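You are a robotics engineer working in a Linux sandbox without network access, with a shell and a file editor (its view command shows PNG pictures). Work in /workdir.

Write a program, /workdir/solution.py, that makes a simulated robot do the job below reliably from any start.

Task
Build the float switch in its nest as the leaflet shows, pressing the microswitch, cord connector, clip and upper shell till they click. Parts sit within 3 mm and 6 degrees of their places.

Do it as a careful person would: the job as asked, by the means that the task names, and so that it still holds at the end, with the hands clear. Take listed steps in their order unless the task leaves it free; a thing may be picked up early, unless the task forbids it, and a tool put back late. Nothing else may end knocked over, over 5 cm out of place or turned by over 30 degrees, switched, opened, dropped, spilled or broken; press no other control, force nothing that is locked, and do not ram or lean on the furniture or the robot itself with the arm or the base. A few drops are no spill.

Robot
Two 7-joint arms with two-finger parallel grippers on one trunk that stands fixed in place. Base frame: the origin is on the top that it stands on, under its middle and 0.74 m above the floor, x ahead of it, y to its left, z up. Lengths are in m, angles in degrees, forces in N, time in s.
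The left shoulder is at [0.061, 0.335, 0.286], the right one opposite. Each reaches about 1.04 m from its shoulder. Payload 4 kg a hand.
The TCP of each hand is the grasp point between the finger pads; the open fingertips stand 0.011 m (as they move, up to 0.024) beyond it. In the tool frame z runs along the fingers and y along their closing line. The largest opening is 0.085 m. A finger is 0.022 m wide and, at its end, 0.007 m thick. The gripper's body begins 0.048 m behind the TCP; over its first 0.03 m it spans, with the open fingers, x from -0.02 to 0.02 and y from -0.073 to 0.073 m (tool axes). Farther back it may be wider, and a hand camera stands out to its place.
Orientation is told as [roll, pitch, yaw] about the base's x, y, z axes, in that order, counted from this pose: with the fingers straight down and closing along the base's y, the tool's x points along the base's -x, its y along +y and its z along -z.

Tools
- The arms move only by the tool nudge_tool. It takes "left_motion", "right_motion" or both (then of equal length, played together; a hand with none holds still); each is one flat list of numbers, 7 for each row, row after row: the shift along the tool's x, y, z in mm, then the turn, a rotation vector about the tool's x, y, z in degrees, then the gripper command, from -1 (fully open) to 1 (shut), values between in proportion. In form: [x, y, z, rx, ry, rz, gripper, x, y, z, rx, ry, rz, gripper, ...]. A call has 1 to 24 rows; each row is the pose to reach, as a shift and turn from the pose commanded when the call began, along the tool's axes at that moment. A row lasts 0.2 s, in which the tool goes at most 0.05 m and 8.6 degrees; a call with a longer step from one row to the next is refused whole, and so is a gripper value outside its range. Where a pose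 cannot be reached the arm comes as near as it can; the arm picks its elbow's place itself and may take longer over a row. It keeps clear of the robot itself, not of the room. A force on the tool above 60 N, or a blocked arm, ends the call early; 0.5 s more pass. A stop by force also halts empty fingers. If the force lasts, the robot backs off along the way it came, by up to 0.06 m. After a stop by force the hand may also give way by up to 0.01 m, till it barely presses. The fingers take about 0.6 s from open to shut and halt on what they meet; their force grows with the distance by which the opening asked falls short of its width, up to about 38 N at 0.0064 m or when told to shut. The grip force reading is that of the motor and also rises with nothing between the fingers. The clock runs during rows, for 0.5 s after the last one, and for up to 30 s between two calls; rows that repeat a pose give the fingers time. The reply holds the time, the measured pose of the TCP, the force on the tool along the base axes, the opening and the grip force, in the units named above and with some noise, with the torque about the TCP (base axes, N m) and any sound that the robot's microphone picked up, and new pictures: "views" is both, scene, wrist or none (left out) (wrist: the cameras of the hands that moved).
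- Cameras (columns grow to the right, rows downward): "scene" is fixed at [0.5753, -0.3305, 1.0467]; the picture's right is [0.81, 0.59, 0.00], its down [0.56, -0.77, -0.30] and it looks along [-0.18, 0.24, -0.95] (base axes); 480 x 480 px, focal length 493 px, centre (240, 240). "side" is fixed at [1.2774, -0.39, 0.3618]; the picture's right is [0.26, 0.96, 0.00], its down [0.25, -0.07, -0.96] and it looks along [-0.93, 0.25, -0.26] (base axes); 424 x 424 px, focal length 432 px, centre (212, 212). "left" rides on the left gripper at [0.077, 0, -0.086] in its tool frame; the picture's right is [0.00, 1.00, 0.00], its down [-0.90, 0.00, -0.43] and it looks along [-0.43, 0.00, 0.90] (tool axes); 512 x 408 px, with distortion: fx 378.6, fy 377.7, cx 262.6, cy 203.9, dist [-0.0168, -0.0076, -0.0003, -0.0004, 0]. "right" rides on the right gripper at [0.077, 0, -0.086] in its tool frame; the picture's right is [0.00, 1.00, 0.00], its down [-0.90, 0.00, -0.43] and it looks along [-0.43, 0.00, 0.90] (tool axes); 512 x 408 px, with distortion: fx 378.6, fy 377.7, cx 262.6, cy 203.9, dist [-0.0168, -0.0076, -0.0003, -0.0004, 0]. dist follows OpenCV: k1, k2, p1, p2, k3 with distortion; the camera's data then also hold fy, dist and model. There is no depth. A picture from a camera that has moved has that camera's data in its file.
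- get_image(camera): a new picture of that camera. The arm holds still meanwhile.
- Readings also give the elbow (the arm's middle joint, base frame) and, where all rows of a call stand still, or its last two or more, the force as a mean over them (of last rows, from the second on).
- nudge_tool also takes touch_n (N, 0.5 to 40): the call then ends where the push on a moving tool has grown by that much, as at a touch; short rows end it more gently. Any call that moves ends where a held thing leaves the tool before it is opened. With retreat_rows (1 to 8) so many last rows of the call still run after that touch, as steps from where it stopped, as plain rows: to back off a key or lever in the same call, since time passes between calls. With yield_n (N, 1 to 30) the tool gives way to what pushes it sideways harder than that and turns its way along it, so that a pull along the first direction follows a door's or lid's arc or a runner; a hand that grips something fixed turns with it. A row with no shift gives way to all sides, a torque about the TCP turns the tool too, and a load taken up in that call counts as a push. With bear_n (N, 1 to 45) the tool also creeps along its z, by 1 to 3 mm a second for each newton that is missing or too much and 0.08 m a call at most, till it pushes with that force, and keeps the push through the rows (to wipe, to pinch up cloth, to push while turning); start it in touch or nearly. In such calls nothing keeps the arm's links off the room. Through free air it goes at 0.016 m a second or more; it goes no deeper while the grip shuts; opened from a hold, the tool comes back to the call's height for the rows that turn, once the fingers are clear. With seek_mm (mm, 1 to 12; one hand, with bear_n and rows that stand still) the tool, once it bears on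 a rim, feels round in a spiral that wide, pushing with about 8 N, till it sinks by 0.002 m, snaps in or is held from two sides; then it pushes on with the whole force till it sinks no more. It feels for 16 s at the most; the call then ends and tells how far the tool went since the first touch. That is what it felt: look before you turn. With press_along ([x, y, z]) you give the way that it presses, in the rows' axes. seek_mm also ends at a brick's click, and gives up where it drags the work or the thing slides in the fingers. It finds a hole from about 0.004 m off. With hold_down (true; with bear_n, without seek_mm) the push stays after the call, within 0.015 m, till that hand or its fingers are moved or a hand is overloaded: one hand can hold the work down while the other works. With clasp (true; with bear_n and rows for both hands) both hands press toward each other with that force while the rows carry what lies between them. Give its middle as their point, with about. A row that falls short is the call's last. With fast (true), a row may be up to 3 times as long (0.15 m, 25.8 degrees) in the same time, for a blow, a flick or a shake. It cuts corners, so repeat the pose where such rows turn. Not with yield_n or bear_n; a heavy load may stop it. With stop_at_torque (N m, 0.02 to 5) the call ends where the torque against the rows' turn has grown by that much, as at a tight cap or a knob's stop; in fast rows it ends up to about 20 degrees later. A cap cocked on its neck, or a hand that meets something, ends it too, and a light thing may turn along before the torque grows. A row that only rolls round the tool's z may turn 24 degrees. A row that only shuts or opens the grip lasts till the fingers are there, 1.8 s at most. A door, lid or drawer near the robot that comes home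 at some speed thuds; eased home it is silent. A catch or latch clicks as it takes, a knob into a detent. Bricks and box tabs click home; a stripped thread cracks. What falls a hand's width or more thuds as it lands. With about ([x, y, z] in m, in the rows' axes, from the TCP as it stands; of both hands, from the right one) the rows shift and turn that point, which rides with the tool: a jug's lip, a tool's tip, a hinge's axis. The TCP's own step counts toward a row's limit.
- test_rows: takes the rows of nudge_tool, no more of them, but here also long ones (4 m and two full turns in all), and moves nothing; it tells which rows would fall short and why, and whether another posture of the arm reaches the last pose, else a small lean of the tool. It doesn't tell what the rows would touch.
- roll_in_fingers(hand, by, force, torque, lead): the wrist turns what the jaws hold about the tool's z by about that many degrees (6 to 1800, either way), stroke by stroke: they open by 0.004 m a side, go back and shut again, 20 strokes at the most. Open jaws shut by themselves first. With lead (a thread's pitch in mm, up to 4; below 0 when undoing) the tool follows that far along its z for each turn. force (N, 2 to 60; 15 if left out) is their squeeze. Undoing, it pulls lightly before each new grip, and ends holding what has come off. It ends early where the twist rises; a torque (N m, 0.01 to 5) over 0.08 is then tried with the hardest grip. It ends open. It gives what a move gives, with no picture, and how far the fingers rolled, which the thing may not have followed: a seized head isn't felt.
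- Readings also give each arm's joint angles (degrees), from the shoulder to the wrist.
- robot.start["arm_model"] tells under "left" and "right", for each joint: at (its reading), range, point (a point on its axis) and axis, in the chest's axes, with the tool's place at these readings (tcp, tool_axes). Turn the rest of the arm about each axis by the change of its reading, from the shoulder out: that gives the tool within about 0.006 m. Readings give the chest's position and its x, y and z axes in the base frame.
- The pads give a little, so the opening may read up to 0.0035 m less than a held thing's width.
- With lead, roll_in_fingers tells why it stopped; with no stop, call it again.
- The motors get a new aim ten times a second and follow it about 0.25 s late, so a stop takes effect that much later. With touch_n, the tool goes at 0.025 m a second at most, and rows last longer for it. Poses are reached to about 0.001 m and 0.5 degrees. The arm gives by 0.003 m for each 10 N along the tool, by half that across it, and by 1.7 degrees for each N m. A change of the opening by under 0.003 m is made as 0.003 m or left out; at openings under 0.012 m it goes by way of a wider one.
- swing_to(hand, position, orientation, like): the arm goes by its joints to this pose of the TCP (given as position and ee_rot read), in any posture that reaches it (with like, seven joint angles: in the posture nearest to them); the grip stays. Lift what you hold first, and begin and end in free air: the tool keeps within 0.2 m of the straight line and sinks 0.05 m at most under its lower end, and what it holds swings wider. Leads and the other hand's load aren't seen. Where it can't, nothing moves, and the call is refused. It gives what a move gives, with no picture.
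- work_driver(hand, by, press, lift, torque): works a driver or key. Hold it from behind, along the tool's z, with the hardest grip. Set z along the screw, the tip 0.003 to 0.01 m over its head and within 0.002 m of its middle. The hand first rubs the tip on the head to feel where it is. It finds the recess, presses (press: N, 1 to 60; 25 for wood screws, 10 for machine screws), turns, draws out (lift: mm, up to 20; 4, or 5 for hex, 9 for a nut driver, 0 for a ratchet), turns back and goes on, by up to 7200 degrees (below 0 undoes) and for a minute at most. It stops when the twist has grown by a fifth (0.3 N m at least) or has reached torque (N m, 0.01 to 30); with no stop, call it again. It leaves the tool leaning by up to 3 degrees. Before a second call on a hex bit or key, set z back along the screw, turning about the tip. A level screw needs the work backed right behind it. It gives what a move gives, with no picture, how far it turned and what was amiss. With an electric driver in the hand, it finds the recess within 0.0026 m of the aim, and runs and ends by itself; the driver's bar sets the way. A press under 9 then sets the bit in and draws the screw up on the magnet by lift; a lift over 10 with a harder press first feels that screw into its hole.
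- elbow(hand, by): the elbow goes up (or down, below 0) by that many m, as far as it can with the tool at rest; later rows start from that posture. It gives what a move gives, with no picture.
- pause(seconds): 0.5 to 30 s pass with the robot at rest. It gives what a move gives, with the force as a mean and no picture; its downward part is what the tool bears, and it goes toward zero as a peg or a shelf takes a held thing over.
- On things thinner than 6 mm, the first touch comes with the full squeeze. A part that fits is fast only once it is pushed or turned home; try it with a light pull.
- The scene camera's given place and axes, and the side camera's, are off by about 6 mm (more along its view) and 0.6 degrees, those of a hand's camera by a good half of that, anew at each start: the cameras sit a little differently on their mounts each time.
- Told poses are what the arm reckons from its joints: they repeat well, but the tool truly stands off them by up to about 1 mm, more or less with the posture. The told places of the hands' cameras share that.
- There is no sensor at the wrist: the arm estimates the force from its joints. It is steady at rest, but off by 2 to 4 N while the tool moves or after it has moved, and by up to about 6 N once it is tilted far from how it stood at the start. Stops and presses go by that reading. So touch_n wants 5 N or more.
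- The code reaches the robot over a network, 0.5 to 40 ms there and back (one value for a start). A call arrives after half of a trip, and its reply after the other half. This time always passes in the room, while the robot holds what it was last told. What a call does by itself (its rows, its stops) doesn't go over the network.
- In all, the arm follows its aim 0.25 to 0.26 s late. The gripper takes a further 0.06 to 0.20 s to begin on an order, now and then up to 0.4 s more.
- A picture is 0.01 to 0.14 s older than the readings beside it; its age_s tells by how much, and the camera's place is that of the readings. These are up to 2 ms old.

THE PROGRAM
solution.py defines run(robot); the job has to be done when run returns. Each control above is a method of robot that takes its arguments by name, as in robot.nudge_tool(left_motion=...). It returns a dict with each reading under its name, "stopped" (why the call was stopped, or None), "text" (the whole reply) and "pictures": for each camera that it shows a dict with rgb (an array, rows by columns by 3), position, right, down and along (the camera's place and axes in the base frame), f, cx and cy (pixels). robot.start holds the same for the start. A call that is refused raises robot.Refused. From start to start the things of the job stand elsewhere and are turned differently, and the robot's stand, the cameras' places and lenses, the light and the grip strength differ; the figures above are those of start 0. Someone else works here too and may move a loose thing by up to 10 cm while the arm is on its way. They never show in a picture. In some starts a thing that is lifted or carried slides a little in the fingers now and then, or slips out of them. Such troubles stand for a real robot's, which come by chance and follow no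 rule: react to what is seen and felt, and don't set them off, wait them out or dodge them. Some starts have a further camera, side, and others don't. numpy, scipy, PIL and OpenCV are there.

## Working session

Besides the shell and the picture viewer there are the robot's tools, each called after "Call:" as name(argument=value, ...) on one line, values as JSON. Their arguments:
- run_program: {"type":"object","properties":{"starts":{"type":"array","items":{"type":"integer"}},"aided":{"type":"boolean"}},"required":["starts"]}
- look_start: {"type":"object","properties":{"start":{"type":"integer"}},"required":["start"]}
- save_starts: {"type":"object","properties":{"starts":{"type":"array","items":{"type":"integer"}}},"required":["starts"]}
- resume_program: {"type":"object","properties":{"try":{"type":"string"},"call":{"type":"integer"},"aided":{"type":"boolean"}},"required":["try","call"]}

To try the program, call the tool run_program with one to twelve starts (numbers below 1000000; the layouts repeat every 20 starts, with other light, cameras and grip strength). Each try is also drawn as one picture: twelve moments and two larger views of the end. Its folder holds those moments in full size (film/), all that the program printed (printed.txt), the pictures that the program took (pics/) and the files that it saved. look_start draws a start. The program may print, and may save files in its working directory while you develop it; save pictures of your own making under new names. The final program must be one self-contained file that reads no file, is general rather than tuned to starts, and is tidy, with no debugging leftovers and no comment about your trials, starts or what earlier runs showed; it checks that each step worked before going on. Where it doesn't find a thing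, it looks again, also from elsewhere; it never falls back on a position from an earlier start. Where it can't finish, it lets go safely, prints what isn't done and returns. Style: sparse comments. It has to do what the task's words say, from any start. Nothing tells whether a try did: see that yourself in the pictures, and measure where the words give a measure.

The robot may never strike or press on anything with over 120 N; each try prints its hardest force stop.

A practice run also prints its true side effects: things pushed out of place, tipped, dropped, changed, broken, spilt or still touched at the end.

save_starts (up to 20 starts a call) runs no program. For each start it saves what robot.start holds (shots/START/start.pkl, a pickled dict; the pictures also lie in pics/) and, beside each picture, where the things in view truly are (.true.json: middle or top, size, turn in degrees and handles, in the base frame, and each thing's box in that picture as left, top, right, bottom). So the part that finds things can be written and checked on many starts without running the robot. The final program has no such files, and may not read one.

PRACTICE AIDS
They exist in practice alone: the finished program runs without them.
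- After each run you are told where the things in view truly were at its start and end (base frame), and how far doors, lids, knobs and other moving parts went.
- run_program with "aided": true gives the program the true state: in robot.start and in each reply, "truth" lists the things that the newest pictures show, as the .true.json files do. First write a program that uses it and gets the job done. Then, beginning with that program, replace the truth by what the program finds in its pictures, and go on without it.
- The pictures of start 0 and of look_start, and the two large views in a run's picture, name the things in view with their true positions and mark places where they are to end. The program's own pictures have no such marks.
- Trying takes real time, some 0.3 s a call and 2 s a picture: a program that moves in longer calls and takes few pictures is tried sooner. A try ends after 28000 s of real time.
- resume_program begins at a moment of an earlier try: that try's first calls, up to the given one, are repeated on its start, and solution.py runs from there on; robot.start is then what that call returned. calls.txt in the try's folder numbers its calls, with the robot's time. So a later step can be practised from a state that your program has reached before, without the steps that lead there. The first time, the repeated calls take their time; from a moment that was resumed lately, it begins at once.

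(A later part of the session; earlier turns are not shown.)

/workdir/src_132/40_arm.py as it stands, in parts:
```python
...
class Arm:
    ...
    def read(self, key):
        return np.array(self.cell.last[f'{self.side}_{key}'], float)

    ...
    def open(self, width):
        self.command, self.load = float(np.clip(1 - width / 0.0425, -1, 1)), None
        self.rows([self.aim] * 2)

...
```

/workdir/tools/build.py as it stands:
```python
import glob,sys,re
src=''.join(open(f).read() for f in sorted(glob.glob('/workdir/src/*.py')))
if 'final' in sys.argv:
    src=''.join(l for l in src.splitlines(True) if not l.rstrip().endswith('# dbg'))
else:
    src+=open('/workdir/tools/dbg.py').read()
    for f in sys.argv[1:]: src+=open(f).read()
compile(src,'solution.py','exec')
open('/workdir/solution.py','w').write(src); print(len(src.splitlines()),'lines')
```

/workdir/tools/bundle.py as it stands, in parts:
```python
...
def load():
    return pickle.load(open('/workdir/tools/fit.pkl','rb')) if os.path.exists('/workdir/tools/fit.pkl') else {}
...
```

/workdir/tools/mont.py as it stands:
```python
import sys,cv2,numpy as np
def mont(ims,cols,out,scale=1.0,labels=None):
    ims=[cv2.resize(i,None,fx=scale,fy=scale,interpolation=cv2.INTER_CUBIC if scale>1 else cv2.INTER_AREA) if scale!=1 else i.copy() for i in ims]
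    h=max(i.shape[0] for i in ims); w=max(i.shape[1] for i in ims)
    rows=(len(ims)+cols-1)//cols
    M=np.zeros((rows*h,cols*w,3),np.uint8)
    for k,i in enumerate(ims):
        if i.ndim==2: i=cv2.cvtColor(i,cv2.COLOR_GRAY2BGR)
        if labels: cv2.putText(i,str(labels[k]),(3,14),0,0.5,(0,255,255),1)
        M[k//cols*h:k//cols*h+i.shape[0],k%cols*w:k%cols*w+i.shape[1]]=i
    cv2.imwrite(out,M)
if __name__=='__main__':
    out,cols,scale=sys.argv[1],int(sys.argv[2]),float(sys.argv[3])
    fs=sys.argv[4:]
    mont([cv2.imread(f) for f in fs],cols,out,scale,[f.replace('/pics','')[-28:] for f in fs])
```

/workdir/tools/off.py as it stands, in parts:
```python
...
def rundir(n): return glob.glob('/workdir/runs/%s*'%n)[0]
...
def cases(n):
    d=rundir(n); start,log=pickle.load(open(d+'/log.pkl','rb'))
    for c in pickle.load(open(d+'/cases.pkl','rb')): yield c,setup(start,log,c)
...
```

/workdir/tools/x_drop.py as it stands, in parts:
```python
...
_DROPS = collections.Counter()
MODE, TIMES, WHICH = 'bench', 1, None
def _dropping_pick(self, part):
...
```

Call:
run_program(starts=[382,384,387,389], aided=true)

```text
start 382: the program ran to its end; ended at 254 s after 132 calls; force stops 0; side effects: none; picture: runs/140_start382/film.png
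truly, at the start (base frame, m): lower shell middle [0.35, -0.112, 0.009], turned -92.0 degrees; ball cage middle [0.387, 0.141, 0.008], turned -87.0 degrees; striker middle [0.209, 0.006, 0.01], turned -44.0 degrees; steel ball middle [0.564, 0.045, 0.01], turned -83.0 degrees; microswitch middle [0.273, -0.054, 0.005], turned 0.0 degrees; cord connector middle [0.524, 0.041, 0.008], turned -58.0 degrees; cage clip middle [0.723, 0.064, 0.008], turned -30.0 degrees; upper shell middle [0.7, -0.053, 0.014], turned 21.0 degrees; leaflet middle [0.498, 0.31, 0.133], turned -5.0 degrees
truly, at the end (base frame, m): lower shell middle [0.502, -0.05, 0.017], turned 0.0 degrees; ball cage middle [0.387, 0.141, 0.008], turned -87.0 degrees; striker middle [0.209, 0.006, 0.01], turned -44.0 degrees; steel ball middle [0.564, 0.045, 0.01], turned -83.0 degrees; microswitch middle [0.525, -0.05, 0.023], turned 0.0 degrees; cord connector middle [0.524, 0.041, 0.008], turned -58.0 degrees; cage clip middle [0.723, 0.064, 0.008], turned -30.0 degrees; upper shell middle [0.7, -0.053, 0.014], turned 21.0 degrees
Trouble: the lower shell is not as it was seen
Trouble: TEST DROP of the microswitch
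The float switch is built.
END sim time 253.9 calls 132 real 243

start 384: the program ran to its end; ended at 230 s after 125 calls; force stops 0; side effects: none; picture: runs/140_start384/film.png
truly, at the start (base frame, m): lower shell middle [0.324, -0.122, 0.009], turned -131.0 degrees; ball cage middle [0.33, 0.086, 0.008], turned 59.0 degrees; striker middle [0.371, -0.033, 0.01], turned -122.0 degrees; steel ball middle [0.641, -0.205, 0.01], turned -66.0 degrees; microswitch middle [0.496, -0.166, 0.005], turned 162.0 degrees; cord connector middle [0.553, -0.14, 0.008], turned 41.0 degrees; cage clip middle [0.668, 0.073, 0.008], turned 80.0 degrees; upper shell middle [0.414, 0.084, 0.014], turned -93.0 degrees; leaflet middle [0.404, 0.276, 0.133], turned -6.0 degrees
truly, at the end (base frame, m): lower shell middle [0.502, -0.05, 0.017], turned 0.0 degrees; ball cage middle [0.33, 0.086, 0.008], turned 59.0 degrees; striker middle [0.371, -0.033, 0.01], turned -122.0 degrees; steel ball middle [0.641, -0.205, 0.01], turned -66.0 degrees; microswitch middle [0.525, -0.05, 0.023], turned 0.0 degrees; cord connector middle [0.553, -0.14, 0.008], turned 41.0 degrees; cage clip middle [0.668, 0.073, 0.008], turned 80.0 degrees; upper shell middle [0.414, 0.084, 0.014], turned -93.0 degrees
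Trouble: TEST DROP of the microswitch
The float switch is built.
END sim time 229.6 calls 125 real 218

start 387: the program ran to its end; ended at 250 s after 137 calls; force stops 0; side effects: none; picture: runs/140_start387/film.png
truly, at the start (base frame, m): lower shell middle [0.163, 0.049, 0.009], turned 22.0 degrees; ball cage middle [0.17, -0.044, 0.008], turned 35.0 degrees; striker middle [0.189, -0.11, 0.01], turned 60.0 degrees; steel ball middle [0.422, 0.036, 0.01], turned 55.0 degrees; microswitch middle [0.099, 0.134, 0.005], turned -166.0 degrees; cord connector middle [0.385, -0.237, 0.008], turned -70.0 degrees; cage clip middle [0.121, -0.172, 0.008], turned 24.0 degrees; upper shell middle [0.435, -0.084, 0.014], turned -114.0 degrees; leaflet middle [0.639, -0.073, 0.133], turned -87.0 degrees
truly, at the end (base frame, m): lower shell middle [0.3, -0.052, 0.017], turned -90.0 degrees; ball cage middle [0.17, -0.044, 0.008], turned 35.0 degrees; striker middle [0.189, -0.11, 0.01], turned 60.0 degrees; steel ball middle [0.422, 0.036, 0.01], turned 55.0 degrees; microswitch middle [0.3, -0.074, 0.023], turned -90.0 degrees; cord connector middle [0.385, -0.237, 0.008], turned -70.0 degrees; cage clip middle [0.121, -0.172, 0.008], turned 24.0 degrees; upper shell middle [0.435, -0.084, 0.014], turned -114.0 degrees
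Trouble: TEST DROP of the microswitch
The float switch is built.
END sim time 250.2 calls 137 real 237

start 389: the program ran to its end; ended at 242 s after 129 calls; force stops 0; side effects: none; picture: runs/140_start389/film.png
truly, at the start (base frame, m): lower shell middle [0.504, -0.241, 0.009], turned 126.0 degrees; ball cage middle [0.555, 0.078, 0.008], turned -6.0 degrees; striker middle [0.375, -0.085, 0.01], turned -69.0 degrees; steel ball middle [0.677, 0.06, 0.01], turned 129.0 degrees; microswitch middle [0.31, -0.132, 0.005], turned 109.0 degrees; cord connector middle [0.44, 0.091, 0.008], turned -137.0 degrees; cage clip middle [0.348, 0.07, 0.008], turned -179.0 degrees; upper shell middle [0.745, -0.131, 0.014], turned -144.0 degrees; leaflet middle [0.419, 0.281, 0.133], turned -3.0 degrees
truly, at the end (base frame, m): lower shell middle [0.502, -0.05, 0.017], turned 0.0 degrees; ball cage middle [0.555, 0.078, 0.008], turned -6.0 degrees; striker middle [0.375, -0.085, 0.01], turned -69.0 degrees; steel ball middle [0.677, 0.06, 0.01], turned 129.0 degrees; microswitch middle [0.524, -0.05, 0.023], turned 0.0 degrees; cord connector middle [0.44, 0.091, 0.008], turned -137.0 degrees; cage clip middle [0.348, 0.07, 0.008], turned -179.0 degrees; upper shell middle [0.745, -0.131, 0.014], turned -144.0 degrees
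Trouble: the lower shell is not as it was seen
Trouble: TEST DROP of the microswitch
The float switch is built.
END sim time 241.7 calls 129 real 230
```

```bash
cd /workdir && sed "s/MODE, TIMES, WHICH = 'bench', 1, None/MODE, TIMES, WHICH = 'nest', 1, ('microswitch', 'cord connector', 'ball cage', 'striker', 'clip')/" tools/x_drop.py > tools/x_drop2.py && python3 tools/build.py tools/x_drop2.py
```

```text
2145 lines
```

Call:
run_program(starts=[390,391,392,393,394,395,396,397], aided=true)

```text
start 390: the program ran to its end; ended at 914 s after 463 calls; force stops 0; side effects: none; picture: runs/141_start390/film.png
truly, at the start (base frame, m): lower shell middle [0.419, -0.272, 0.009], turned 52.0 degrees; ball cage middle [0.341, -0.119, 0.008], turned -131.0 degrees; striker middle [0.573, -0.243, 0.01], turned -49.0 degrees; steel ball middle [0.362, -0.034, 0.01], turned 143.0 degrees; microswitch middle [0.347, 0.017, 0.005], turned -108.0 degrees; cord connector middle [0.508, 0.103, 0.008], turned -127.0 degrees; cage clip middle [0.571, 0.132, 0.008], turned -149.0 degrees; upper shell middle [0.646, 0.026, 0.014], turned -164.0 degrees; leaflet middle [0.495, 0.282, 0.133], turned 2.0 degrees
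truly, at the end (base frame, m): lower shell middle [0.452, -0.05, 0.017], turned 0.0 degrees; ball cage middle [0.435, -0.05, 0.02], turned 0.0 degrees; striker middle [0.455, -0.05, 0.025], turned 0.0 degrees; steel ball middle [0.432, -0.05, 0.024], turned 143.0 degrees; microswitch middle [0.474, -0.05, 0.023], turned 0.0 degrees; cord connector middle [0.51, -0.05, 0.022], turned 0.0 degrees; cage clip middle [0.435, -0.05, 0.032], turned 180.0 degrees; upper shell middle [0.452, -0.05, 0.032], turned 0.0 degrees
Trouble: TEST DROP of the microswitch
Trouble: TEST DROP of the cord connector
Trouble: the cord connector is not as it was seen
Trouble: TEST DROP of the ball cage
Trouble: TEST DROP of the striker
Trouble: TEST DROP of the clip
The float switch is built.
END sim time 913.6 calls 462 real 1025

start 391: the program ran to its end; ended at 2571 s after 978 calls; force stops 0; side effects: none; picture: runs/141_start391/film.png
truly, at the start (base frame, m): lower shell middle [0.148, -0.037, 0.009], turned 17.0 degrees; ball cage middle [0.41, -0.188, 0.008], turned -98.0 degrees; striker middle [0.365, 0.165, 0.01], turned -84.0 degrees; steel ball middle [0.426, 0.037, 0.01], turned -87.0 degrees; microswitch middle [0.488, 0.064, 0.005], turned -58.0 degrees; cord connector middle [0.64, -0.213, 0.008], turned 23.0 degrees; cage clip middle [0.298, -0.176, 0.008], turned 52.0 degrees; upper shell middle [0.638, -0.002, 0.014], turned 47.0 degrees; leaflet middle [0.393, 0.312, 0.133], turned -6.0 degrees
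truly, at the end (base frame, m): lower shell middle [0.402, -0.05, 0.017], turned 0.0 degrees; ball cage middle [0.385, -0.05, 0.02], turned 0.0 degrees; striker middle [0.405, -0.05, 0.025], turned 2.0 degrees; steel ball middle [0.382, -0.051, 0.024], turned -125.0 degrees; microswitch middle [0.424, -0.05, 0.023], turned 0.0 degrees; cord connector middle [0.46, -0.05, 0.022], turned 0.0 degrees; cage clip middle [0.385, -0.05, 0.032], turned 0.0 degrees; upper shell middle [0.402, -0.05, 0.032], turned 0.0 degrees
Trouble: the lower shell is not as it was seen
Trouble: TEST DROP of the microswitch
Trouble: TEST DROP of the cord connector
TROUBLE no click cord connector
Trouble: TEST DROP of the ball cage
Trouble: the ball cage is not as it was seen
Trouble: the ball cage is not as it was seen
Trouble: the ball cage is not as it was seen
Trouble: the ball cage is not as it was seen
Trouble: TEST DROP of the striker
Trouble: TEST DROP of the clip
Trouble: the upper shell does not go in
The float switch is built.
END sim time 2571.4 calls 978 real 3161

start 392: the program ran to its end; ended at 1965 s after 527 calls; force stops 0; side effects: none; picture: runs/141_start392/film.png
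truly, at the start (base frame, m): lower shell middle [0.138, -0.203, 0.009], turned -117.0 degrees; ball cage middle [0.45, -0.228, 0.008], turned -19.0 degrees; striker middle [0.379, 0.117, 0.01], turned -3.0 degrees; steel ball middle [0.262, -0.474, 0.01], turned 11.0 degrees; microswitch middle [0.317, 0.034, 0.005], turned 127.0 degrees; cord connector middle [0.345, -0.281, 0.008], turned 117.0 degrees; cage clip middle [0.213, 0.026, 0.008], turned 60.0 degrees; upper shell middle [0.416, -0.097, 0.014], turned 70.0 degrees; leaflet middle [0.653, -0.168, 0.133], turned -72.0 degrees
truly, at the end (base frame, m): lower shell middle [0.3, -0.153, 0.017], turned -90.0 degrees; ball cage middle [0.45, -0.228, 0.008], turned -19.0 degrees; striker middle [0.379, 0.117, 0.01], turned -3.0 degrees; steel ball middle [0.262, -0.474, 0.01], turned 11.0 degrees; microswitch middle [0.295, -0.152, 0.019], turned -84.0 degrees; cord connector middle [0.345, -0.281, 0.008], turned 117.0 degrees; cage clip middle [0.213, 0.026, 0.008], turned 60.0 degrees; upper shell middle [0.416, -0.097, 0.014], turned 70.0 degrees
Trouble: the lower shell slipped out of the fingers
Trouble: TEST DROP of the microswitch
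Trouble: the microswitch is nowhere to be seen
Trouble: the microswitch is nowhere to be seen
Trouble: the microswitch is not as it was seen
Trouble: the microswitch is not as it was seen
Trouble: the microswitch is nowhere to be seen
Trouble: the microswitch is not as it was seen
Not done: microswitch, cord connector, ball cage, striker, steel ball, clip, upper shell
END sim time 1965.3 calls 527 real 2819

start 393: the program ran to its end; ended at 1262 s after 611 calls; force stops 0; side effects: none; picture: runs/141_start393/film.png
truly, at the start (base frame, m): lower shell middle [0.205, -0.054, 0.009], turned 39.0 degrees; ball cage middle [0.423, -0.169, 0.008], turned 173.0 degrees; striker middle [0.498, 0.039, 0.01], turned 77.0 degrees; steel ball middle [0.535, -0.177, 0.01], turned 5.0 degrees; microswitch middle [0.43, 0.088, 0.005], turned 129.0 degrees; cord connector middle [0.308, -0.059, 0.008], turned 164.0 degrees; cage clip middle [0.623, 0.032, 0.008], turned -50.0 degrees; upper shell middle [0.322, -0.212, 0.014], turned 157.0 degrees; leaflet middle [0.468, 0.313, 0.133], turned 8.0 degrees
truly, at the end (base frame, m): lower shell middle [0.452, -0.05, 0.017], turned 0.0 degrees; ball cage middle [0.434, -0.05, 0.02], turned 0.0 degrees; striker middle [0.456, -0.049, 0.025], turned -2.0 degrees; steel ball middle [0.431, -0.05, 0.024], turned 5.0 degrees; microswitch middle [0.474, -0.05, 0.023], turned 0.0 degrees; cord connector middle [0.51, -0.05, 0.022], turned 1.0 degrees; cage clip middle [0.434, -0.05, 0.032], turned -180.0 degrees; upper shell middle [0.452, -0.05, 0.032], turned 0.0 degrees
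Trouble: TEST DROP of the microswitch
Trouble: TEST DROP of the cord connector
Trouble: the cord connector is not as it was seen
TROUBLE no click cord connector
Trouble: TEST DROP of the ball cage
Trouble: TEST DROP of the striker
Trouble: TEST DROP of the clip
The float switch is built.
END sim time 1261.6 calls 611 real 1468

start 394: the program ran to its end; ended at 1467 s after 415 calls; force stops 0; side effects: none; picture: runs/141_start394/film.png
truly, at the start (base frame, m): lower shell middle [0.333, -0.12, 0.009], turned 136.0 degrees; ball cage middle [0.175, -0.073, 0.008], turned -61.0 degrees; striker middle [0.651, 0.001, 0.01], turned 92.0 degrees; steel ball middle [0.726, -0.235, 0.01], turned -139.0 degrees; microswitch middle [0.539, -0.152, 0.005], turned -144.0 degrees; cord connector middle [0.526, -0.218, 0.008], turned 38.0 degrees; cage clip middle [0.375, 0.062, 0.008], turned 57.0 degrees; upper shell middle [0.754, -0.021, 0.014], turned 97.0 degrees; leaflet middle [0.472, 0.294, 0.133], turned -6.0 degrees
truly, at the end (base frame, m): lower shell middle [0.502, -0.05, 0.017], turned 0.0 degrees; ball cage middle [0.175, -0.073, 0.008], turned -61.0 degrees; striker middle [0.651, 0.001, 0.01], turned 92.0 degrees; steel ball middle [0.726, -0.235, 0.01], turned -139.0 degrees; microswitch middle [0.532, 0.06, 0.005], turned -178.0 degrees; cord connector middle [0.526, -0.218, 0.008], turned 38.0 degrees; cage clip middle [0.375, 0.062, 0.008], turned 57.0 degrees; upper shell middle [0.754, -0.021, 0.014], turned 97.0 degrees
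Trouble: TEST DROP of the microswitch
Trouble: the microswitch is nowhere to be seen
Trouble: the microswitch is nowhere to be seen
Trouble: the microswitch is not as it was seen
Trouble: the microswitch is nowhere to be seen
Not done: microswitch, cord connector, ball cage, striker, steel ball, clip, upper shell
END sim time 1467.2 calls 415 real 2225

start 395: the program ran to its end; ended at 1844 s after 750 calls; force stops 1, the hardest at 60 N; side effects: none; picture: runs/141_start395/film.png
truly, at the start (base frame, m): lower shell middle [0.294, -0.111, 0.009], turned 132.0 degrees; ball cage middle [0.295, -0.382, 0.008], turned -80.0 degrees; striker middle [0.412, -0.199, 0.01], turned 49.0 degrees; steel ball middle [0.392, -0.329, 0.01], turned 20.0 degrees; microswitch middle [0.125, -0.1, 0.005], turned -22.0 degrees; cord connector middle [0.424, -0.392, 0.008], turned -27.0 degrees; cage clip middle [0.18, -0.315, 0.008], turned 138.0 degrees; upper shell middle [0.512, -0.293, 0.014], turned 62.0 degrees; leaflet middle [0.497, 0.011, 0.133], turned -39.0 degrees
truly, at the end (base frame, m): lower shell middle [0.214, -0.213, 0.017], turned -45.0 degrees; ball cage middle [0.202, -0.201, 0.02], turned -45.0 degrees; striker middle [0.21, -0.21, 0.025], turned -47.0 degrees; steel ball middle [0.197, -0.197, 0.024], turned -5.0 degrees; microswitch middle [0.23, -0.229, 0.023], turned -45.0 degrees; cord connector middle [0.255, -0.254, 0.022], turned -45.0 degrees; cage clip middle [0.211, -0.198, 0.035], turned 130.0 degrees; upper shell middle [0.512, -0.294, 0.014], turned 62.0 degrees
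Trouble: the lower shell is not as it was seen
Trouble: TEST DROP of the microswitch
Trouble: TEST DROP of the cord connector
Trouble: TEST DROP of the ball cage
Trouble: TEST DROP of the striker
Trouble: the striker is not as it was seen
Trouble: TEST DROP of the clip
Trouble: stopped in row 1 (left hand): the force on the tool passed its limit at 60 N (the readings are from after the stop); the commanded pose is now the measured one
Trouble: the clip is nowhere to be seen
Trouble: the clip is nowhere to be seen
Trouble: the clip is nowhere to be seen
Trouble: the clip is nowhere to be seen
Not done: clip, upper shell
END sim time 1844.0 calls 749 real 2118

start 396: the program ran to its end; ended at 2257 s after 1002 calls; force stops 0; side effects: none; picture: runs/141_start396/film.png
truly, at the start (base frame, m): lower shell middle [0.122, -0.034, 0.009], turned -33.0 degrees; ball cage middle [0.518, 0.071, 0.008], turned -35.0 degrees; striker middle [0.266, 0.011, 0.01], turned 175.0 degrees; steel ball middle [0.34, 0.066, 0.01], turned -15.0 degrees; microswitch middle [0.205, 0.11, 0.005], turned 5.0 degrees; cord connector middle [0.5, -0.227, 0.008], turned -11.0 degrees; cage clip middle [0.253, -0.083, 0.008], turned 26.0 degrees; upper shell middle [0.641, -0.102, 0.014], turned 105.0 degrees; leaflet middle [0.393, 0.261, 0.133], turned 3.0 degrees
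truly, at the end (base frame, m): lower shell middle [0.402, -0.05, 0.017], turned 0.0 degrees; ball cage middle [0.385, -0.05, 0.02], turned 0.0 degrees; striker middle [0.406, -0.05, 0.025], turned 0.0 degrees; steel ball middle [0.382, -0.05, 0.024], turned -14.0 degrees; microswitch middle [0.425, -0.05, 0.023], turned 0.0 degrees; cord connector middle [0.46, -0.05, 0.022], turned 0.0 degrees; cage clip middle [0.385, -0.05, 0.032], turned 0.0 degrees; upper shell middle [0.402, -0.05, 0.032], turned 0.0 degrees
Trouble: the lower shell is not as it was seen
Trouble: TEST DROP of the microswitch
Trouble: TEST DROP of the cord connector
TROUBLE no click cord connector
Trouble: TEST DROP of the ball cage
Trouble: the ball cage is not as it was seen
Trouble: the ball cage is not as it was seen
Trouble: the ball cage is not as it was seen
Trouble: TEST DROP of the striker
Trouble: the fingers did not close on the striker
Trouble: the fingers did not close on the striker
Trouble: the fingers did not close on the striker
Trouble: the striker is nowhere to be seen
Trouble: TEST DROP of the clip
TROUBLE no click upper shell
The float switch is built.
END sim time 2257.3 calls 999 real 2666

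start 397: the program ran to its end; ended at 1761 s after 750 calls; force stops 1, the hardest at 60 N; side effects: none; picture: runs/141_start397/film.png
truly, at the start (base frame, m): lower shell middle [0.237, -0.215, 0.009], turned -153.0 degrees; ball cage middle [0.228, -0.037, 0.008], turned 174.0 degrees; striker middle [0.246, 0.037, 0.01], turned 39.0 degrees; steel ball middle [0.603, -0.134, 0.01], turned -58.0 degrees; microswitch middle [0.188, 0.02, 0.005], turned 32.0 degrees; cord connector middle [0.335, -0.267, 0.008], turned -166.0 degrees; cage clip middle [0.464, -0.175, 0.008], turned -143.0 degrees; upper shell middle [0.488, 0.031, 0.014], turned -61.0 degrees; leaflet middle [0.425, 0.257, 0.133], turned -8.0 degrees
truly, at the end (base frame, m): lower shell middle [0.402, -0.1, 0.017], turned 0.0 degrees; ball cage middle [0.384, -0.1, 0.02], turned 0.0 degrees; striker middle [0.405, -0.1, 0.025], turned 0.0 degrees; steel ball middle [0.38, -0.1, 0.024], turned -59.0 degrees; microswitch middle [0.424, -0.1, 0.023], turned 0.0 degrees; cord connector middle [0.46, -0.1, 0.022], turned -1.0 degrees; cage clip middle [0.384, -0.1, 0.032], turned 0.0 degrees; upper shell middle [0.402, -0.1, 0.032], turned 0.0 degrees
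Trouble: TEST DROP of the microswitch
Trouble: the microswitch is nowhere to be seen
Trouble: TEST DROP of the cord connector
Trouble: TEST DROP of the ball cage
Trouble: the ball cage is not as it was seen
Trouble: the ball cage is not as it was seen
Trouble: the ball cage is not as it was seen
Trouble: TEST DROP of the striker
Trouble: the fingers did not close on the striker
Trouble: the fingers did not close on the striker
Trouble: the fingers did not close on the striker
Trouble: stopped in row 1 (right hand): the force on the tool passed its limit at 60 N (the readings are from after the stop); the commanded pose is now the measured one
Trouble: something lies under the striker
Trouble: TEST DROP of the clip
The float switch is built.
END sim time 1760.6 calls 749 real 2173
```

```bash
cd /workdir; awk '/TEST DROP of the micro/{f=1} f' runs/141_start394/notes.txt | grep -vE "^in hand|^nest moved|^guesses|^askew|^built" | cut -c1-200 | head -70
```

```text
TROUBLE Trouble('TEST DROP of the microswitch') 105.8 66
===== microswitch 105.8 66
astray microswitch score 0 share 0 TRUE c(499.0 -51.0 22.0) yaw 129.0 tilt 98 z [0.011, 0.033]
astray took 19.889 views 69 71
astray microswitch score 2.026 share 0.244 [550.5 -59.6  62.1] yaw -135.33 lean 77.885 TRUE c(499.0 -51.0 22.0) yaw 129.0 tilt 98 z [0.011, 0.033]
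astray took 20.237 views 94 96
astray microswitch score 0.14 share 0.053 [567.2 -70.8  67.9] yaw 4.857 lean 65.953 TRUE c(499.0 -51.0 22.0) yaw 129.0 tilt 98 z [0.011, 0.033]
astray took 19.126 views 100 102
astray microswitch score 2.126 share 0.197 [ 522.8 -217.2   12.9] yaw 23.835 lean 80.756 TRUE c(499.0 -51.0 22.0) yaw 129.0 tilt 98 z [0.011, 0.033]
astray took 15.885 views 106 108
astray microswitch score 2.132 share 0.202 [635.5 -92.7   5.2] yaw 158.864 lean 179.87 TRUE c(499.0 -51.0 22.0) yaw 129.0 tilt 98 z [0.011, 0.033]
astray took 11.927 views 110 112
astray microswitch score 2.14 share 0.202 [637.3 -90.6   5.2] yaw 113.616 lean 179.87 TRUE c(499.0 -51.0 22.0) yaw 129.0 tilt 98 z [0.011, 0.033]
astray took 19.946 views 116 118
astray microswitch score 0.791 share 0.187 [ 632.5 -107.2   13.3] yaw -173.026 lean 90.0 TRUE c(499.0 -51.0 22.0) yaw 129.0 tilt 98 z [0.011, 0.033]
astray took 14.312 views 124 126
astray microswitch score 1.853 share 0.215 [595.1 -76.3  17.6] yaw 111.018 lean 82.309 TRUE c(499.0 -51.0 22.0) yaw 129.0 tilt 98 z [0.011, 0.033]
astray took 18.328 views 128 130
astray microswitch score 0.61 share 0.104 [ 516.2 -209.3   11.5] yaw -116.137 lean 89.997 TRUE c(499.0 -51.0 22.0) yaw 129.0 tilt 98 z [0.011, 0.033]
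astray took 8.83 views 134 136
astray microswitch score 1.14 share 0.146 [ 640.2 -106.1   13.4] yaw -163.76 lean 89.999 TRUE c(499.0 -51.0 22.0) yaw 129.0 tilt 98 z [0.011, 0.033]
astray took 15.652 views 140 142
astray microswitch score 1.894 share 0.191 [641.6 -91.6   5.1] yaw 49.869 lean 0.13 TRUE c(499.0 -51.0 22.0) yaw 129.0 tilt 98 z [0.011, 0.033]
astray took 18.616 views 144 146
astray microswitch score 2.125 share 0.149 [568.5  -3.8  21. ] yaw -37.356 lean 95.408 TRUE c(499.0 -51.0 22.0) yaw 129.0 tilt 98 z [0.011, 0.033]
astray took 16.084 views 150 152
astray microswitch score 2.055 share 0.163 [ 525.8 -219.9   11.5] yaw -52.158 lean 173.482 TRUE c(499.0 -51.0 22.0) yaw 129.0 tilt 98 z [0.011, 0.033]
astray took 8.58 views 154 156
astray microswitch score 0.524 share 0.102 [489.8  -1.2  32.1] yaw 9.553 lean 133.933 TRUE c(499.0 -51.0 22.0) yaw 129.0 tilt 98 z [0.011, 0.033]
astray took 18.028 views 158 160
TROUBLE Trouble('the microswitch is nowhere to be seen') 486.4 161
===== microswitch 486.4 161
astray microswitch score 0.115 share 0.089 [ 521.3 -109.5   13.1] yaw -54.271 lean 111.534 TRUE c(499.0 -51.0 22.0) yaw 129.0 tilt 98 z [0.011, 0.033]
astray took 18.547 views 162 164
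astray microswitch score 0.799 share 0.095 [441.6  -0.1  14.2] yaw 68.592 lean 93.111 TRUE c(499.0 -51.0 22.0) yaw 129.0 tilt 98 z [0.011, 0.033]
astray took 18.266 views 190 192
astray microswitch score 2.456 share 0.285 [639.  -97.2   5.1] yaw 73.549 lean 179.871 TRUE c(499.0 -51.0 22.0) yaw 129.0 tilt 98 z [0.011, 0.033]
astray took 9.557 views 198 200
astray microswitch score 5.681 share 0.345 [595.5   2.7  72.1] yaw 8.02 lean 89.131 TRUE c(499.0 -51.0 22.0) yaw 129.0 tilt 98 z [0.011, 0.033]
astray took 17.79 views 202 204
astray microswitch score 2.769 share 0.251 [631.5 -91.7  13.8] yaw -133.028 lean 89.998 TRUE c(499.0 -51.0 22.0) yaw 129.0 tilt 98 z [0.011, 0.033]
astray took 11.796 views 208 210
astray microswitch score 2.198 share 0.271 [636.6 -98.3   5.1] yaw 47.63 lean 0.129 TRUE c(499.0 -51.0 22.0) yaw 129.0 tilt 98 z [0.011, 0.033]
astray took 15.387 views 218 220
astray microswitch score 1.855 share 0.193 [642.2 -92.4   5.1] yaw 46.633 lean 0.128 TRUE c(499.0 -51.0 22.0) yaw 129.0 tilt 98 z [0.011, 0.033]
astray took 18.778 views 222 224
astray microswitch score 1.861 share 0.171 [ 525.1 -218.6    7.3] yaw -58.871 lean 100.509 TRUE c(499.0 -51.0 22.0) yaw 129.0 tilt 98 z [0.011, 0.033]
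astray took 8.891 views 228 230
astray microswitch score 0 share 0 TRUE c(499.0 -51.0 22.0) yaw 129.0 tilt 98 z [0.011, 0.033]
astray took 16.931 views 234 236
astray microswitch score 1.866 share 0.186 [ 524.5 -219.8   11.9] yaw 48.114 lean 98.145 TRUE c(499.0 -51.0 22.0) yaw 129.0 tilt 98 z [0.011, 0.033]
astray took 10.547 views 240 242
astray microswitch score 0 share 0 TRUE c(499.0 -51.0 22.0) yaw 129.0 tilt 98 z [0.011, 0.033]
astray took 18.622 views 244 246
astray microswitch score 1.588 share 0.149 [450.3 -32.4  21.5] yaw -135.752 lean 70.669 TRUE c(499.0 -51.0 22.0) yaw 129.0 tilt 98 z [0.011, 0.033]
astray took 19.792 views 248 250
TROUBLE Trouble('the microswitch is nowhere to be seen') 846.6 251
===== microswitch 846.6 251
astray microswitch score 5.915 share 0.388 [497.1 -49.5  27.1] yaw -175.897 lean 105.599 TRUE c(499.0 -51.0 22.0) yaw 129.0 tilt 98 z [0.011, 0.033]
print [0, 0, 0, 0]
astray took 20.431 views 252 254
grasp (36, 0) False right width 0.029 lie 0.0
track (493.9 -48.0 25.0 | -18.5 -73.6 -178.5) 0.474
track (494.3 -47.8 25.0 | -18.6 -73.5 -178.8) 0.274
TROUBLE Trouble('the microswitch is not as it was seen') 894.2 261
===== microswitch 894.2 261
astray microswitch score 1.897 share 0.202 [632.3 -92.    5.1] yaw 156.914 lean 179.872 TRUE c(499.0 -51.0 22.0) yaw 129.0 tilt 98 z [0.011, 0.033]
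astray took 22.876 views 264 266
astray microswitch score 0.059 share 0.055 [563.5 -53.   39.9] yaw 49.795 lean 76.04 TRUE c(499.0 -51.0 22.0) yaw 129.0 tilt 98 z [0.011, 0.033]
astray took 21.973 views 290 292
```

```bash
cd /workdir && awk '/TEST DROP of the micro/{f=1} f' runs/141_start392/notes.txt | grep -vE "^in hand|^nest moved|^guesses|^askew|^built" | cut -c1-200 | head -70; cat tools/off.py tools/cases.py
```

```text
TROUBLE Trouble('TEST DROP of the microswitch') 137.0 82
===== microswitch 137.0 82
astray microswitch score 2.766 share 0.257 [ 259.8 -277.    13.2] yaw 129.963 lean 90.001 TRUE c(295.0 -152.0 19.0) yaw -84.0 tilt 23 z [0.011, 0.028]
astray took 19.86 views 85 87
astray microswitch score 2.513 share 0.271 [ 256.7 -288.3   12.9] yaw 170.876 lean 52.673 TRUE c(295.0 -152.0 19.0) yaw -84.0 tilt 23 z [0.011, 0.028]
astray took 20.123 views 113 115
astray microswitch score 1.594 share 0.142 [ 360.3 -122.8   14.1] yaw 65.455 lean 100.002 TRUE c(295.0 -152.0 19.0) yaw -84.0 tilt 23 z [0.011, 0.028]
astray took 20.742 views 117 119
astray microswitch score 2.758 share 0.292 [ 261.7 -283.3   13.3] yaw 106.898 lean 90.001 TRUE c(295.0 -152.0 19.0) yaw -84.0 tilt 23 z [0.011, 0.028]
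astray took 19.251 views 123 125
astray microswitch score 2.71 share 0.237 [ 262.  -291.1    8.7] yaw -16.222 lean 127.036 TRUE c(295.0 -152.0 19.0) yaw -84.0 tilt 23 z [0.011, 0.028]
astray took 19.759 views 129 131
astray microswitch score 2.548 share 0.267 [ 256.6 -293.6    5.1] yaw -67.312 lean 179.871 TRUE c(295.0 -152.0 19.0) yaw -84.0 tilt 23 z [0.011, 0.028]
astray took 17.345 views 133 135
astray microswitch score 1.219 share 0.203 [ 338.3 -248.9   58.7] yaw -32.953 lean 74.144 TRUE c(295.0 -152.0 19.0) yaw -84.0 tilt 23 z [0.011, 0.028]
astray took 18.76 views 140 142
astray microswitch score 3.037 share 0.293 [ 261.9 -290.2    5.3] yaw -0.553 lean 0.129 TRUE c(295.0 -152.0 19.0) yaw -84.0 tilt 23 z [0.011, 0.028]
astray took 16.609 views 147 149
astray microswitch score 2.826 share 0.235 [ 259.  -290.2    5.1] yaw -17.548 lean 0.128 TRUE c(295.0 -152.0 19.0) yaw -84.0 tilt 23 z [0.011, 0.028]
astray took 11.533 views 154 156
astray microswitch score 2.896 share 0.237 [ 257.6 -285.1    5. ] yaw 59.796 lean 179.87 TRUE c(295.0 -152.0 19.0) yaw -84.0 tilt 23 z [0.011, 0.028]
astray took 11.279 views 163 165
astray microswitch score 2.943 share 0.263 [ 262.2 -289.6    5.1] yaw -1.714 lean 179.871 TRUE c(295.0 -152.0 19.0) yaw -84.0 tilt 23 z [0.011, 0.028]
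astray took 18.614 views 169 171
astray microswitch score 2.475 share 0.224 [ 260.4 -291.     5.2] yaw -23.517 lean 179.872 TRUE c(295.0 -152.0 19.0) yaw -84.0 tilt 23 z [0.011, 0.028]
astray took 17.473 views 173 175
astray microswitch score 1.339 share 0.125 [ 298.6 -209.7   28. ] yaw -62.616 lean 95.233 TRUE c(295.0 -152.0 19.0) yaw -84.0 tilt 23 z [0.011, 0.028]
astray took 19.846 views 177 179
TROUBLE Trouble('the microswitch is nowhere to be seen') 530.5 180
===== microswitch 530.5 180
astray microswitch score 3.739 share 0.324 [ 295.9 -150.7   29.8] yaw 174.879 lean 81.293 TRUE c(295.0 -152.0 19.0) yaw -84.0 tilt 23 z [0.011, 0.028]
astray took 18.555 views 181 183
astray microswitch score 2.648 share 0.266 [ 260.1 -279.8   13.2] yaw 133.233 lean 89.999 TRUE c(295.0 -152.0 19.0) yaw -84.0 tilt 23 z [0.011, 0.028]
astray took 20.112 views 207 209
astray microswitch score 3.507 share 0.321 [ 306.6 -158.2   29.6] yaw -13.215 lean 92.625 TRUE c(295.0 -152.0 19.0) yaw -84.0 tilt 23 z [0.011, 0.028]
astray took 19.275 views 213 215
astray microswitch score 3.002 share 0.268 [ 263.2 -290.4    8.7] yaw -1.603 lean 127.037 TRUE c(295.0 -152.0 19.0) yaw -84.0 tilt 23 z [0.011, 0.028]
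astray took 17.906 views 219 221
astray microswitch score 2.728 share 0.277 [ 258.2 -294.6    5.2] yaw -62.881 lean 179.87 TRUE c(295.0 -152.0 19.0) yaw -84.0 tilt 23 z [0.011, 0.028]
astray took 18.356 views 223 225
astray microswitch score 0.561 share 0.087 [ 280.1 -230.2   39. ] yaw 16.56 lean 128.317 TRUE c(295.0 -152.0 19.0) yaw -84.0 tilt 23 z [0.011, 0.028]
astray took 17.993 views 230 232
astray microswitch score 3.045 share 0.332 [ 264.8 -284.9   11.2] yaw -98.996 lean 89.999 TRUE c(295.0 -152.0 19.0) yaw -84.0 tilt 23 z [0.011, 0.028]
astray took 18.186 views 237 239
astray microswitch score 2.522 share 0.27 [ 267.8 -292.4   13.4] yaw 36.747 lean 90.0 TRUE c(295.0 -152.0 19.0) yaw -84.0 tilt 23 z [0.011, 0.028]
astray took 18.106 views 244 246
astray microswitch score 4.205 share 0.329 [ 284.8 -246.5   11.2] yaw 92.599 lean 89.995 TRUE c(295.0 -152.0 19.0) yaw -84.0 tilt 23 z [0.011, 0.028]
astray took 16.946 views 248 250
astray microswitch score 3.216 share 0.269 [ 263.2 -286.8   11.3] yaw 2.913 lean 89.998 TRUE c(295.0 -152.0 19.0) yaw -84.0 tilt 23 z [0.011, 0.028]
astray took 20.653 views 259 261
astray microswitch score 2.456 share 0.227 [ 262.  -296.9   13.9] yaw -116.768 lean 89.998 TRUE c(295.0 -152.0 19.0) yaw -84.0 tilt 23 z [0.011, 0.028]
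astray took 20.341 views 263 265
astray microswitch score 2.533 share 0.306 [ 272.3 -282.2   19.3] yaw -65.143 lean 117.551 TRUE c(295.0 -152.0 19.0) yaw -84.0 tilt 23 z [0.011, 0.028]
astray took 18.71 views 267 269
astray microswitch score 2.851 share 0.265 [ 261.3 -296.5   13.9] yaw -120.728 lean 90.004 TRUE c(295.0 -152.0 19.0) yaw -84.0 tilt 23 z [0.011, 0.028]
astray took 20.868 views 273 275
astray microswitch score 1.264 share 0.107 [ 280.8 -247.1   21.9] yaw -147.357 lean 109.155 TRUE c(295.0 -152.0 19.0) yaw -84.0 tilt 23 z [0.011, 0.028]
astray took 22.842 views 277 279
TROUBLE Trouble('the microswitch is nowhere to be seen') 973.9 280
===== microswitch 973.9 280
astray microswitch score 5.484 share 0.38 [ 294.6 -151.4   24.5] yaw 103.71 lean 116.646 TRUE c(295.0 -152.0 19.0) yaw -84.0 tilt 23 z [0.011, 0.028]
print [0, 0, 0, 0.0885776082384061]
astray took 22.082 views 281 283
grasp (18, 0) False left width 0.029 lie 0.0
track (295.5 -156.7 23.0 | 7.0 63.1 101.8) 0.364
track (295.6 -155.4 22.8 | 7.7 62.8 104.4) 0.241
TROUBLE Trouble('the microswitch is not as it was seen') 1024.3 289
===== microswitch 1024.3 289
astray microswitch score 3.63 share 0.323 [ 255.1 -275.4   13.3] yaw 139.603 lean 89.999 TRUE c(295.0 -152.0 19.0) yaw -84.0 tilt 23 z [0.011, 0.028]
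astray took 21.147 views 291 293
# offline harness for the astray cases of a run
import sys,pickle,glob,time,os
sys.path.insert(0,'/workdir/tools')
from mont import mont
src=''.join(open(f).read() for f in sorted(glob.glob('/workdir/'+os.environ.get('SRC','src')+'/*.py')))
exec(compile(src,'src','exec'))
exec('def draw'+open('/workdir/tools/lib.py').read().split('def draw')[1])
np.set_printoptions(precision=3,suppress=True,linewidth=170)
def note(*a): print('     ',*[round(float(x),3) if isinstance(x,(float,np.floating)) else x for x in a]) if VERBOSE else None
VERBOSE=True
def pose_text(T): return '(%.1f %.1f %.1f | %.1f %.1f %.1f)' % (*T[:3, 3] * 1000, *Rotation.from_matrix(T[:3, :3]).as_euler('xyz', degrees=True))
def truth_world(p): return ''
def truth_text(c,p): return ''
def trace(*a): pass
class Rob:
    class Refused(Exception): pass
def rundir(n): return glob.glob('/workdir/runs/%s*'%n)[0]
def setup(start,log,case):
    r=Rob(); r.start=start; r.log=[]; b=Builder(r); cell=b.cell
    cell.nest,cell.leaflet=case['nest'],case['leaflet']; cell.surveyed=cell.nest
    for p in cell.parts: p.pose,p.spot=case['parts'][p.name]
    cell.built=[p for n in case['built'] for p in cell.parts if p.name==n]
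    arm=next(a for a in cell.arms if a.side==case['side']); arm.mount=case['mount']
    def view(i):
        cell.last=next(o for _,_,o in log[i::-1] if 'left_width' in o)
        return View(log[i][2]['pictures'][arm.side],arm)
    second=view(case['second']); first=view(case['first'])
    cell.look_at=lambda *a,**k: second
    return b,cell,next(p for p in cell.parts if p.name==case['part']),first,second
def cases(n):
    d=rundir(n); start,log=pickle.load(open(d+'/log.pkl','rb'))
    for c in pickle.load(open(d+'/cases.pkl','rb')): yield c,setup(start,log,c)
def sheet(ims,path='/workdir/view/a.png',n=4,size=300):
    ims=[cv2.resize(i,(size,size),interpolation=cv2.INTER_AREA) for i in ims]
    while len(ims)%n: ims.append(np.zeros((size,size,3),np.uint8))
    cv2.imwrite(path,np.vstack([np.hstack(ims[i:i+n]) for i in range(0,len(ims),n)]))
class FakeArm:
    def __init__(s,p): s.width,s.mount,s.side,s.stray,s.cell,s.lift=p['width'],p['mount'],p['side'],np.eye(4),None,0.0
def mkview(p): return View(p['pic'],FakeArm(p))
def dataset(name): return pickle.load(open('/workdir/view/set_%s.pkl'%name.replace(' ','_'),'rb'))
PARTS={p.name:p for p in leaflet_parts()}
exec(open('/workdir/tools/off.py').read())
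import multiprocessing as mp, io, contextlib
VERBOSE='v' in sys.argv
def one(job):
    run,k=job; d=rundir(run); start,log=pickle.load(open(d+'/log.pkl','rb')); c=pickle.load(open(d+'/cases.pkl','rb'))[k]
    b,cell,part,v1,v2=setup(start,log,c); buf=io.StringIO(); t0=time.time()
    global note
    lines=[]
    def note(*a):
        if VERBOSE or a[0]=='astray' or (a[0]=='print' and part.printed): lines.append('        '+' '.join(str(round(float(x),2) if isinstance(x,(float,np.floating)) else np.round(x,2) if isinstance(x,list) else x) for x in a))
    T=cell.recognise_astray(v1,part); t=c['truth']
    if T is None: res='None'
    else:
        e=(apply(T,part.model.middle)-t['centre'])*1000
        res='%s err %s lean %.0f/%d yaw %.0f/%.0f'%('OK ' if np.linalg.norm(e)<6.5 else 'BAD',e.round(1),lean(T),t['tilt'],heading(T),t['yaw'])
    vis=bool(v1.inside(v1.project(np.array([t['centre']]))[0],10))
    ims=[draw(v,[(part.model,T if T is not None else shift(*t['centre']))],half=45,scale=3) if vis or T is not None else np.zeros((9,9,3),np.uint8) for v in (v1,v2)] if 'pic' in sys.argv else []
    for im in ims: cv2.putText(im,'%s:%d'%(run,k),(3,14),0,0.5,(0,255,255),1)
    return '%s:%d %s %s z%.0f %s %.0fs%s'%(run,k,part.name,'visible' if vis else 'absent',t['centre'][2]*1000,res,time.time()-t0,'' if c['second']>c['first'] else ' (no 2nd)')+('\n'+'\n'.join(lines) if 'q' not in sys.argv and lines else ''),ims
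jobs=[]
for a in sys.argv[1:]:
    if not a[0].isdigit(): continue
    if ':' in a: jobs+=[(a.split(':')[0],int(k)) for k in a.split(':')[1].split(',')]
    else:
        for d in sorted(glob.glob('/workdir/runs/%s*'%a)): jobs+=[(d.split('/')[-1],k) for k in range(len(pickle.load(open(d+'/cases.pkl','rb'))))]
cv2.setNumThreads(1)
with mp.Pool(os.cpu_count()) as p: R=p.map(one,jobs,1)
for r,_ in R: print(r)
if 'pic' in sys.argv: sheet([i for _,ims in R for i in ims],n=6,size=220)
```

```bash
cd /workdir && cat > tools/t_case.py <<'EOF'
exec(open('/workdir/tools/off.py').read())
ims=[]
for a in sys.argv[1:]:
    run,ks=a.split(':'); d=rundir(run); start,log=pickle.load(open(d+'/log.pkl','rb')); cs=pickle.load(open(d+'/cases.pkl','rb'))
    for k in map(int,ks.split(',')):
        c=cs[k]
        for i in (c['first'],c['second']):
            im=log[i][2]['pictures'][c['side']]['rgb'][...,::-1].copy(); cv2.putText(im,'%s:%d'%(run,k),(3,14),0,0.5,(0,255,255),1); ims.append(im)
cv2.imwrite('/workdir/view/a.png',np.vstack([np.hstack(ims[i:i+4]) for i in range(0,len(ims),4)]))
EOF
python3 - <<'EOF'
import pickle
for s in (392,394):
    cs=pickle.load(open(f'/workdir/runs/141_start{s}/cases.pkl','rb'))
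    print(s,[(k,c['part'][:3],c['first'],c['found'] is not None) for k,c in enumerate(cs)])
EOF
python3 tools/t_case.py 141_start394:0,14 141_start392:1,14
```

```text
392 [(0, 'low', 42, True), (1, 'mic', 85, False), (2, 'mic', 113, False), (3, 'mic', 117, False), (4, 'mic', 123, False), (5, 'mic', 129, False), (6, 'mic', 133, False), (7, 'mic', 140, False), (8, 'mic', 147, False), (9, 'mic', 154, False), (10, 'mic', 163, False), (11, 'mic', 169, False), (12, 'mic', 173, False), (13, 'mic', 177, False), (14, 'mic', 181, False), (15, 'mic', 207, False), (16, 'mic', 213, False), (17, 'mic', 219, False), (18, 'mic', 223, False), (19, 'mic', 230, False), (20, 'mic', 237, False), (21, 'mic', 244, False), (22, 'mic', 248, False), (23, 'mic', 259, False), (24, 'mic', 263, False), (25, 'mic', 267, False), (26, 'mic', 273, False), (27, 'mic', 277, False), (28, 'mic', 281, True), (29, 'mic', 291, False), (30, 'mic', 316, False), (31, 'mic', 322, True), (32, 'mic', 331, False), (33, 'mic', 357, False), (34, 'mic', 363, False), (35, 'mic', 369, False), (36, 'mic', 376, False), (37, 'mic', 380, False), (38, 'mic', 385, False), (39, 'mic', 392, False), (40, 'mic', 399, False), (41, 'mic', 410, False), (42, 'mic', 416, False), (43, 'mic', 421, False), (44, 'mic', 425, False), (45, 'mic', 429, False), (46, 'mic', 454, False), (47, 'mic', 460, False), (48, 'mic', 466, False), (49, 'mic', 472, False), (50, 'mic', 476, False), (51, 'mic', 483, False), (52, 'mic', 487, False), (53, 'mic', 491, False), (54, 'mic', 498, False), (55, 'mic', 505, False), (56, 'mic', 514, False), (57, 'mic', 520, True)]
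394 [(0, 'mic', 69, False), (1, 'mic', 94, False), (2, 'mic', 100, False), (3, 'mic', 106, False), (4, 'mic', 110, False), (5, 'mic', 116, False), (6, 'mic', 124, False), (7, 'mic', 128, False), (8, 'mic', 134, False), (9, 'mic', 140, False), (10, 'mic', 144, False), (11, 'mic', 150, False), (12, 'mic', 154, False), (13, 'mic', 158, False), (14, 'mic', 162, False), (15, 'mic', 190, False), (16, 'mic', 198, False), (17, 'mic', 202, False), (18, 'mic', 208, False), (19, 'mic', 218, False), (20, 'mic', 222, False), (21, 'mic', 228, False), (22, 'mic', 234, False), (23, 'mic', 240, False), (24, 'mic', 244, False), (25, 'mic', 248, False), (26, 'mic', 252, True), (27, 'mic', 264, False), (28, 'mic', 290, False), (29, 'mic', 296, False), (30, 'mic', 302, False), (31, 'mic', 306, False), (32, 'mic', 314, False), (33, 'mic', 318, False), (34, 'mic', 328, False), (35, 'mic', 332, False), (36, 'mic', 342, False), (37, 'mic', 346, False), (38, 'mic', 352, False), (39, 'mic', 356, False), (40, 'mic', 360, False), (41, 'mic', 364, True), (42, 'mic', 386, True)]
```

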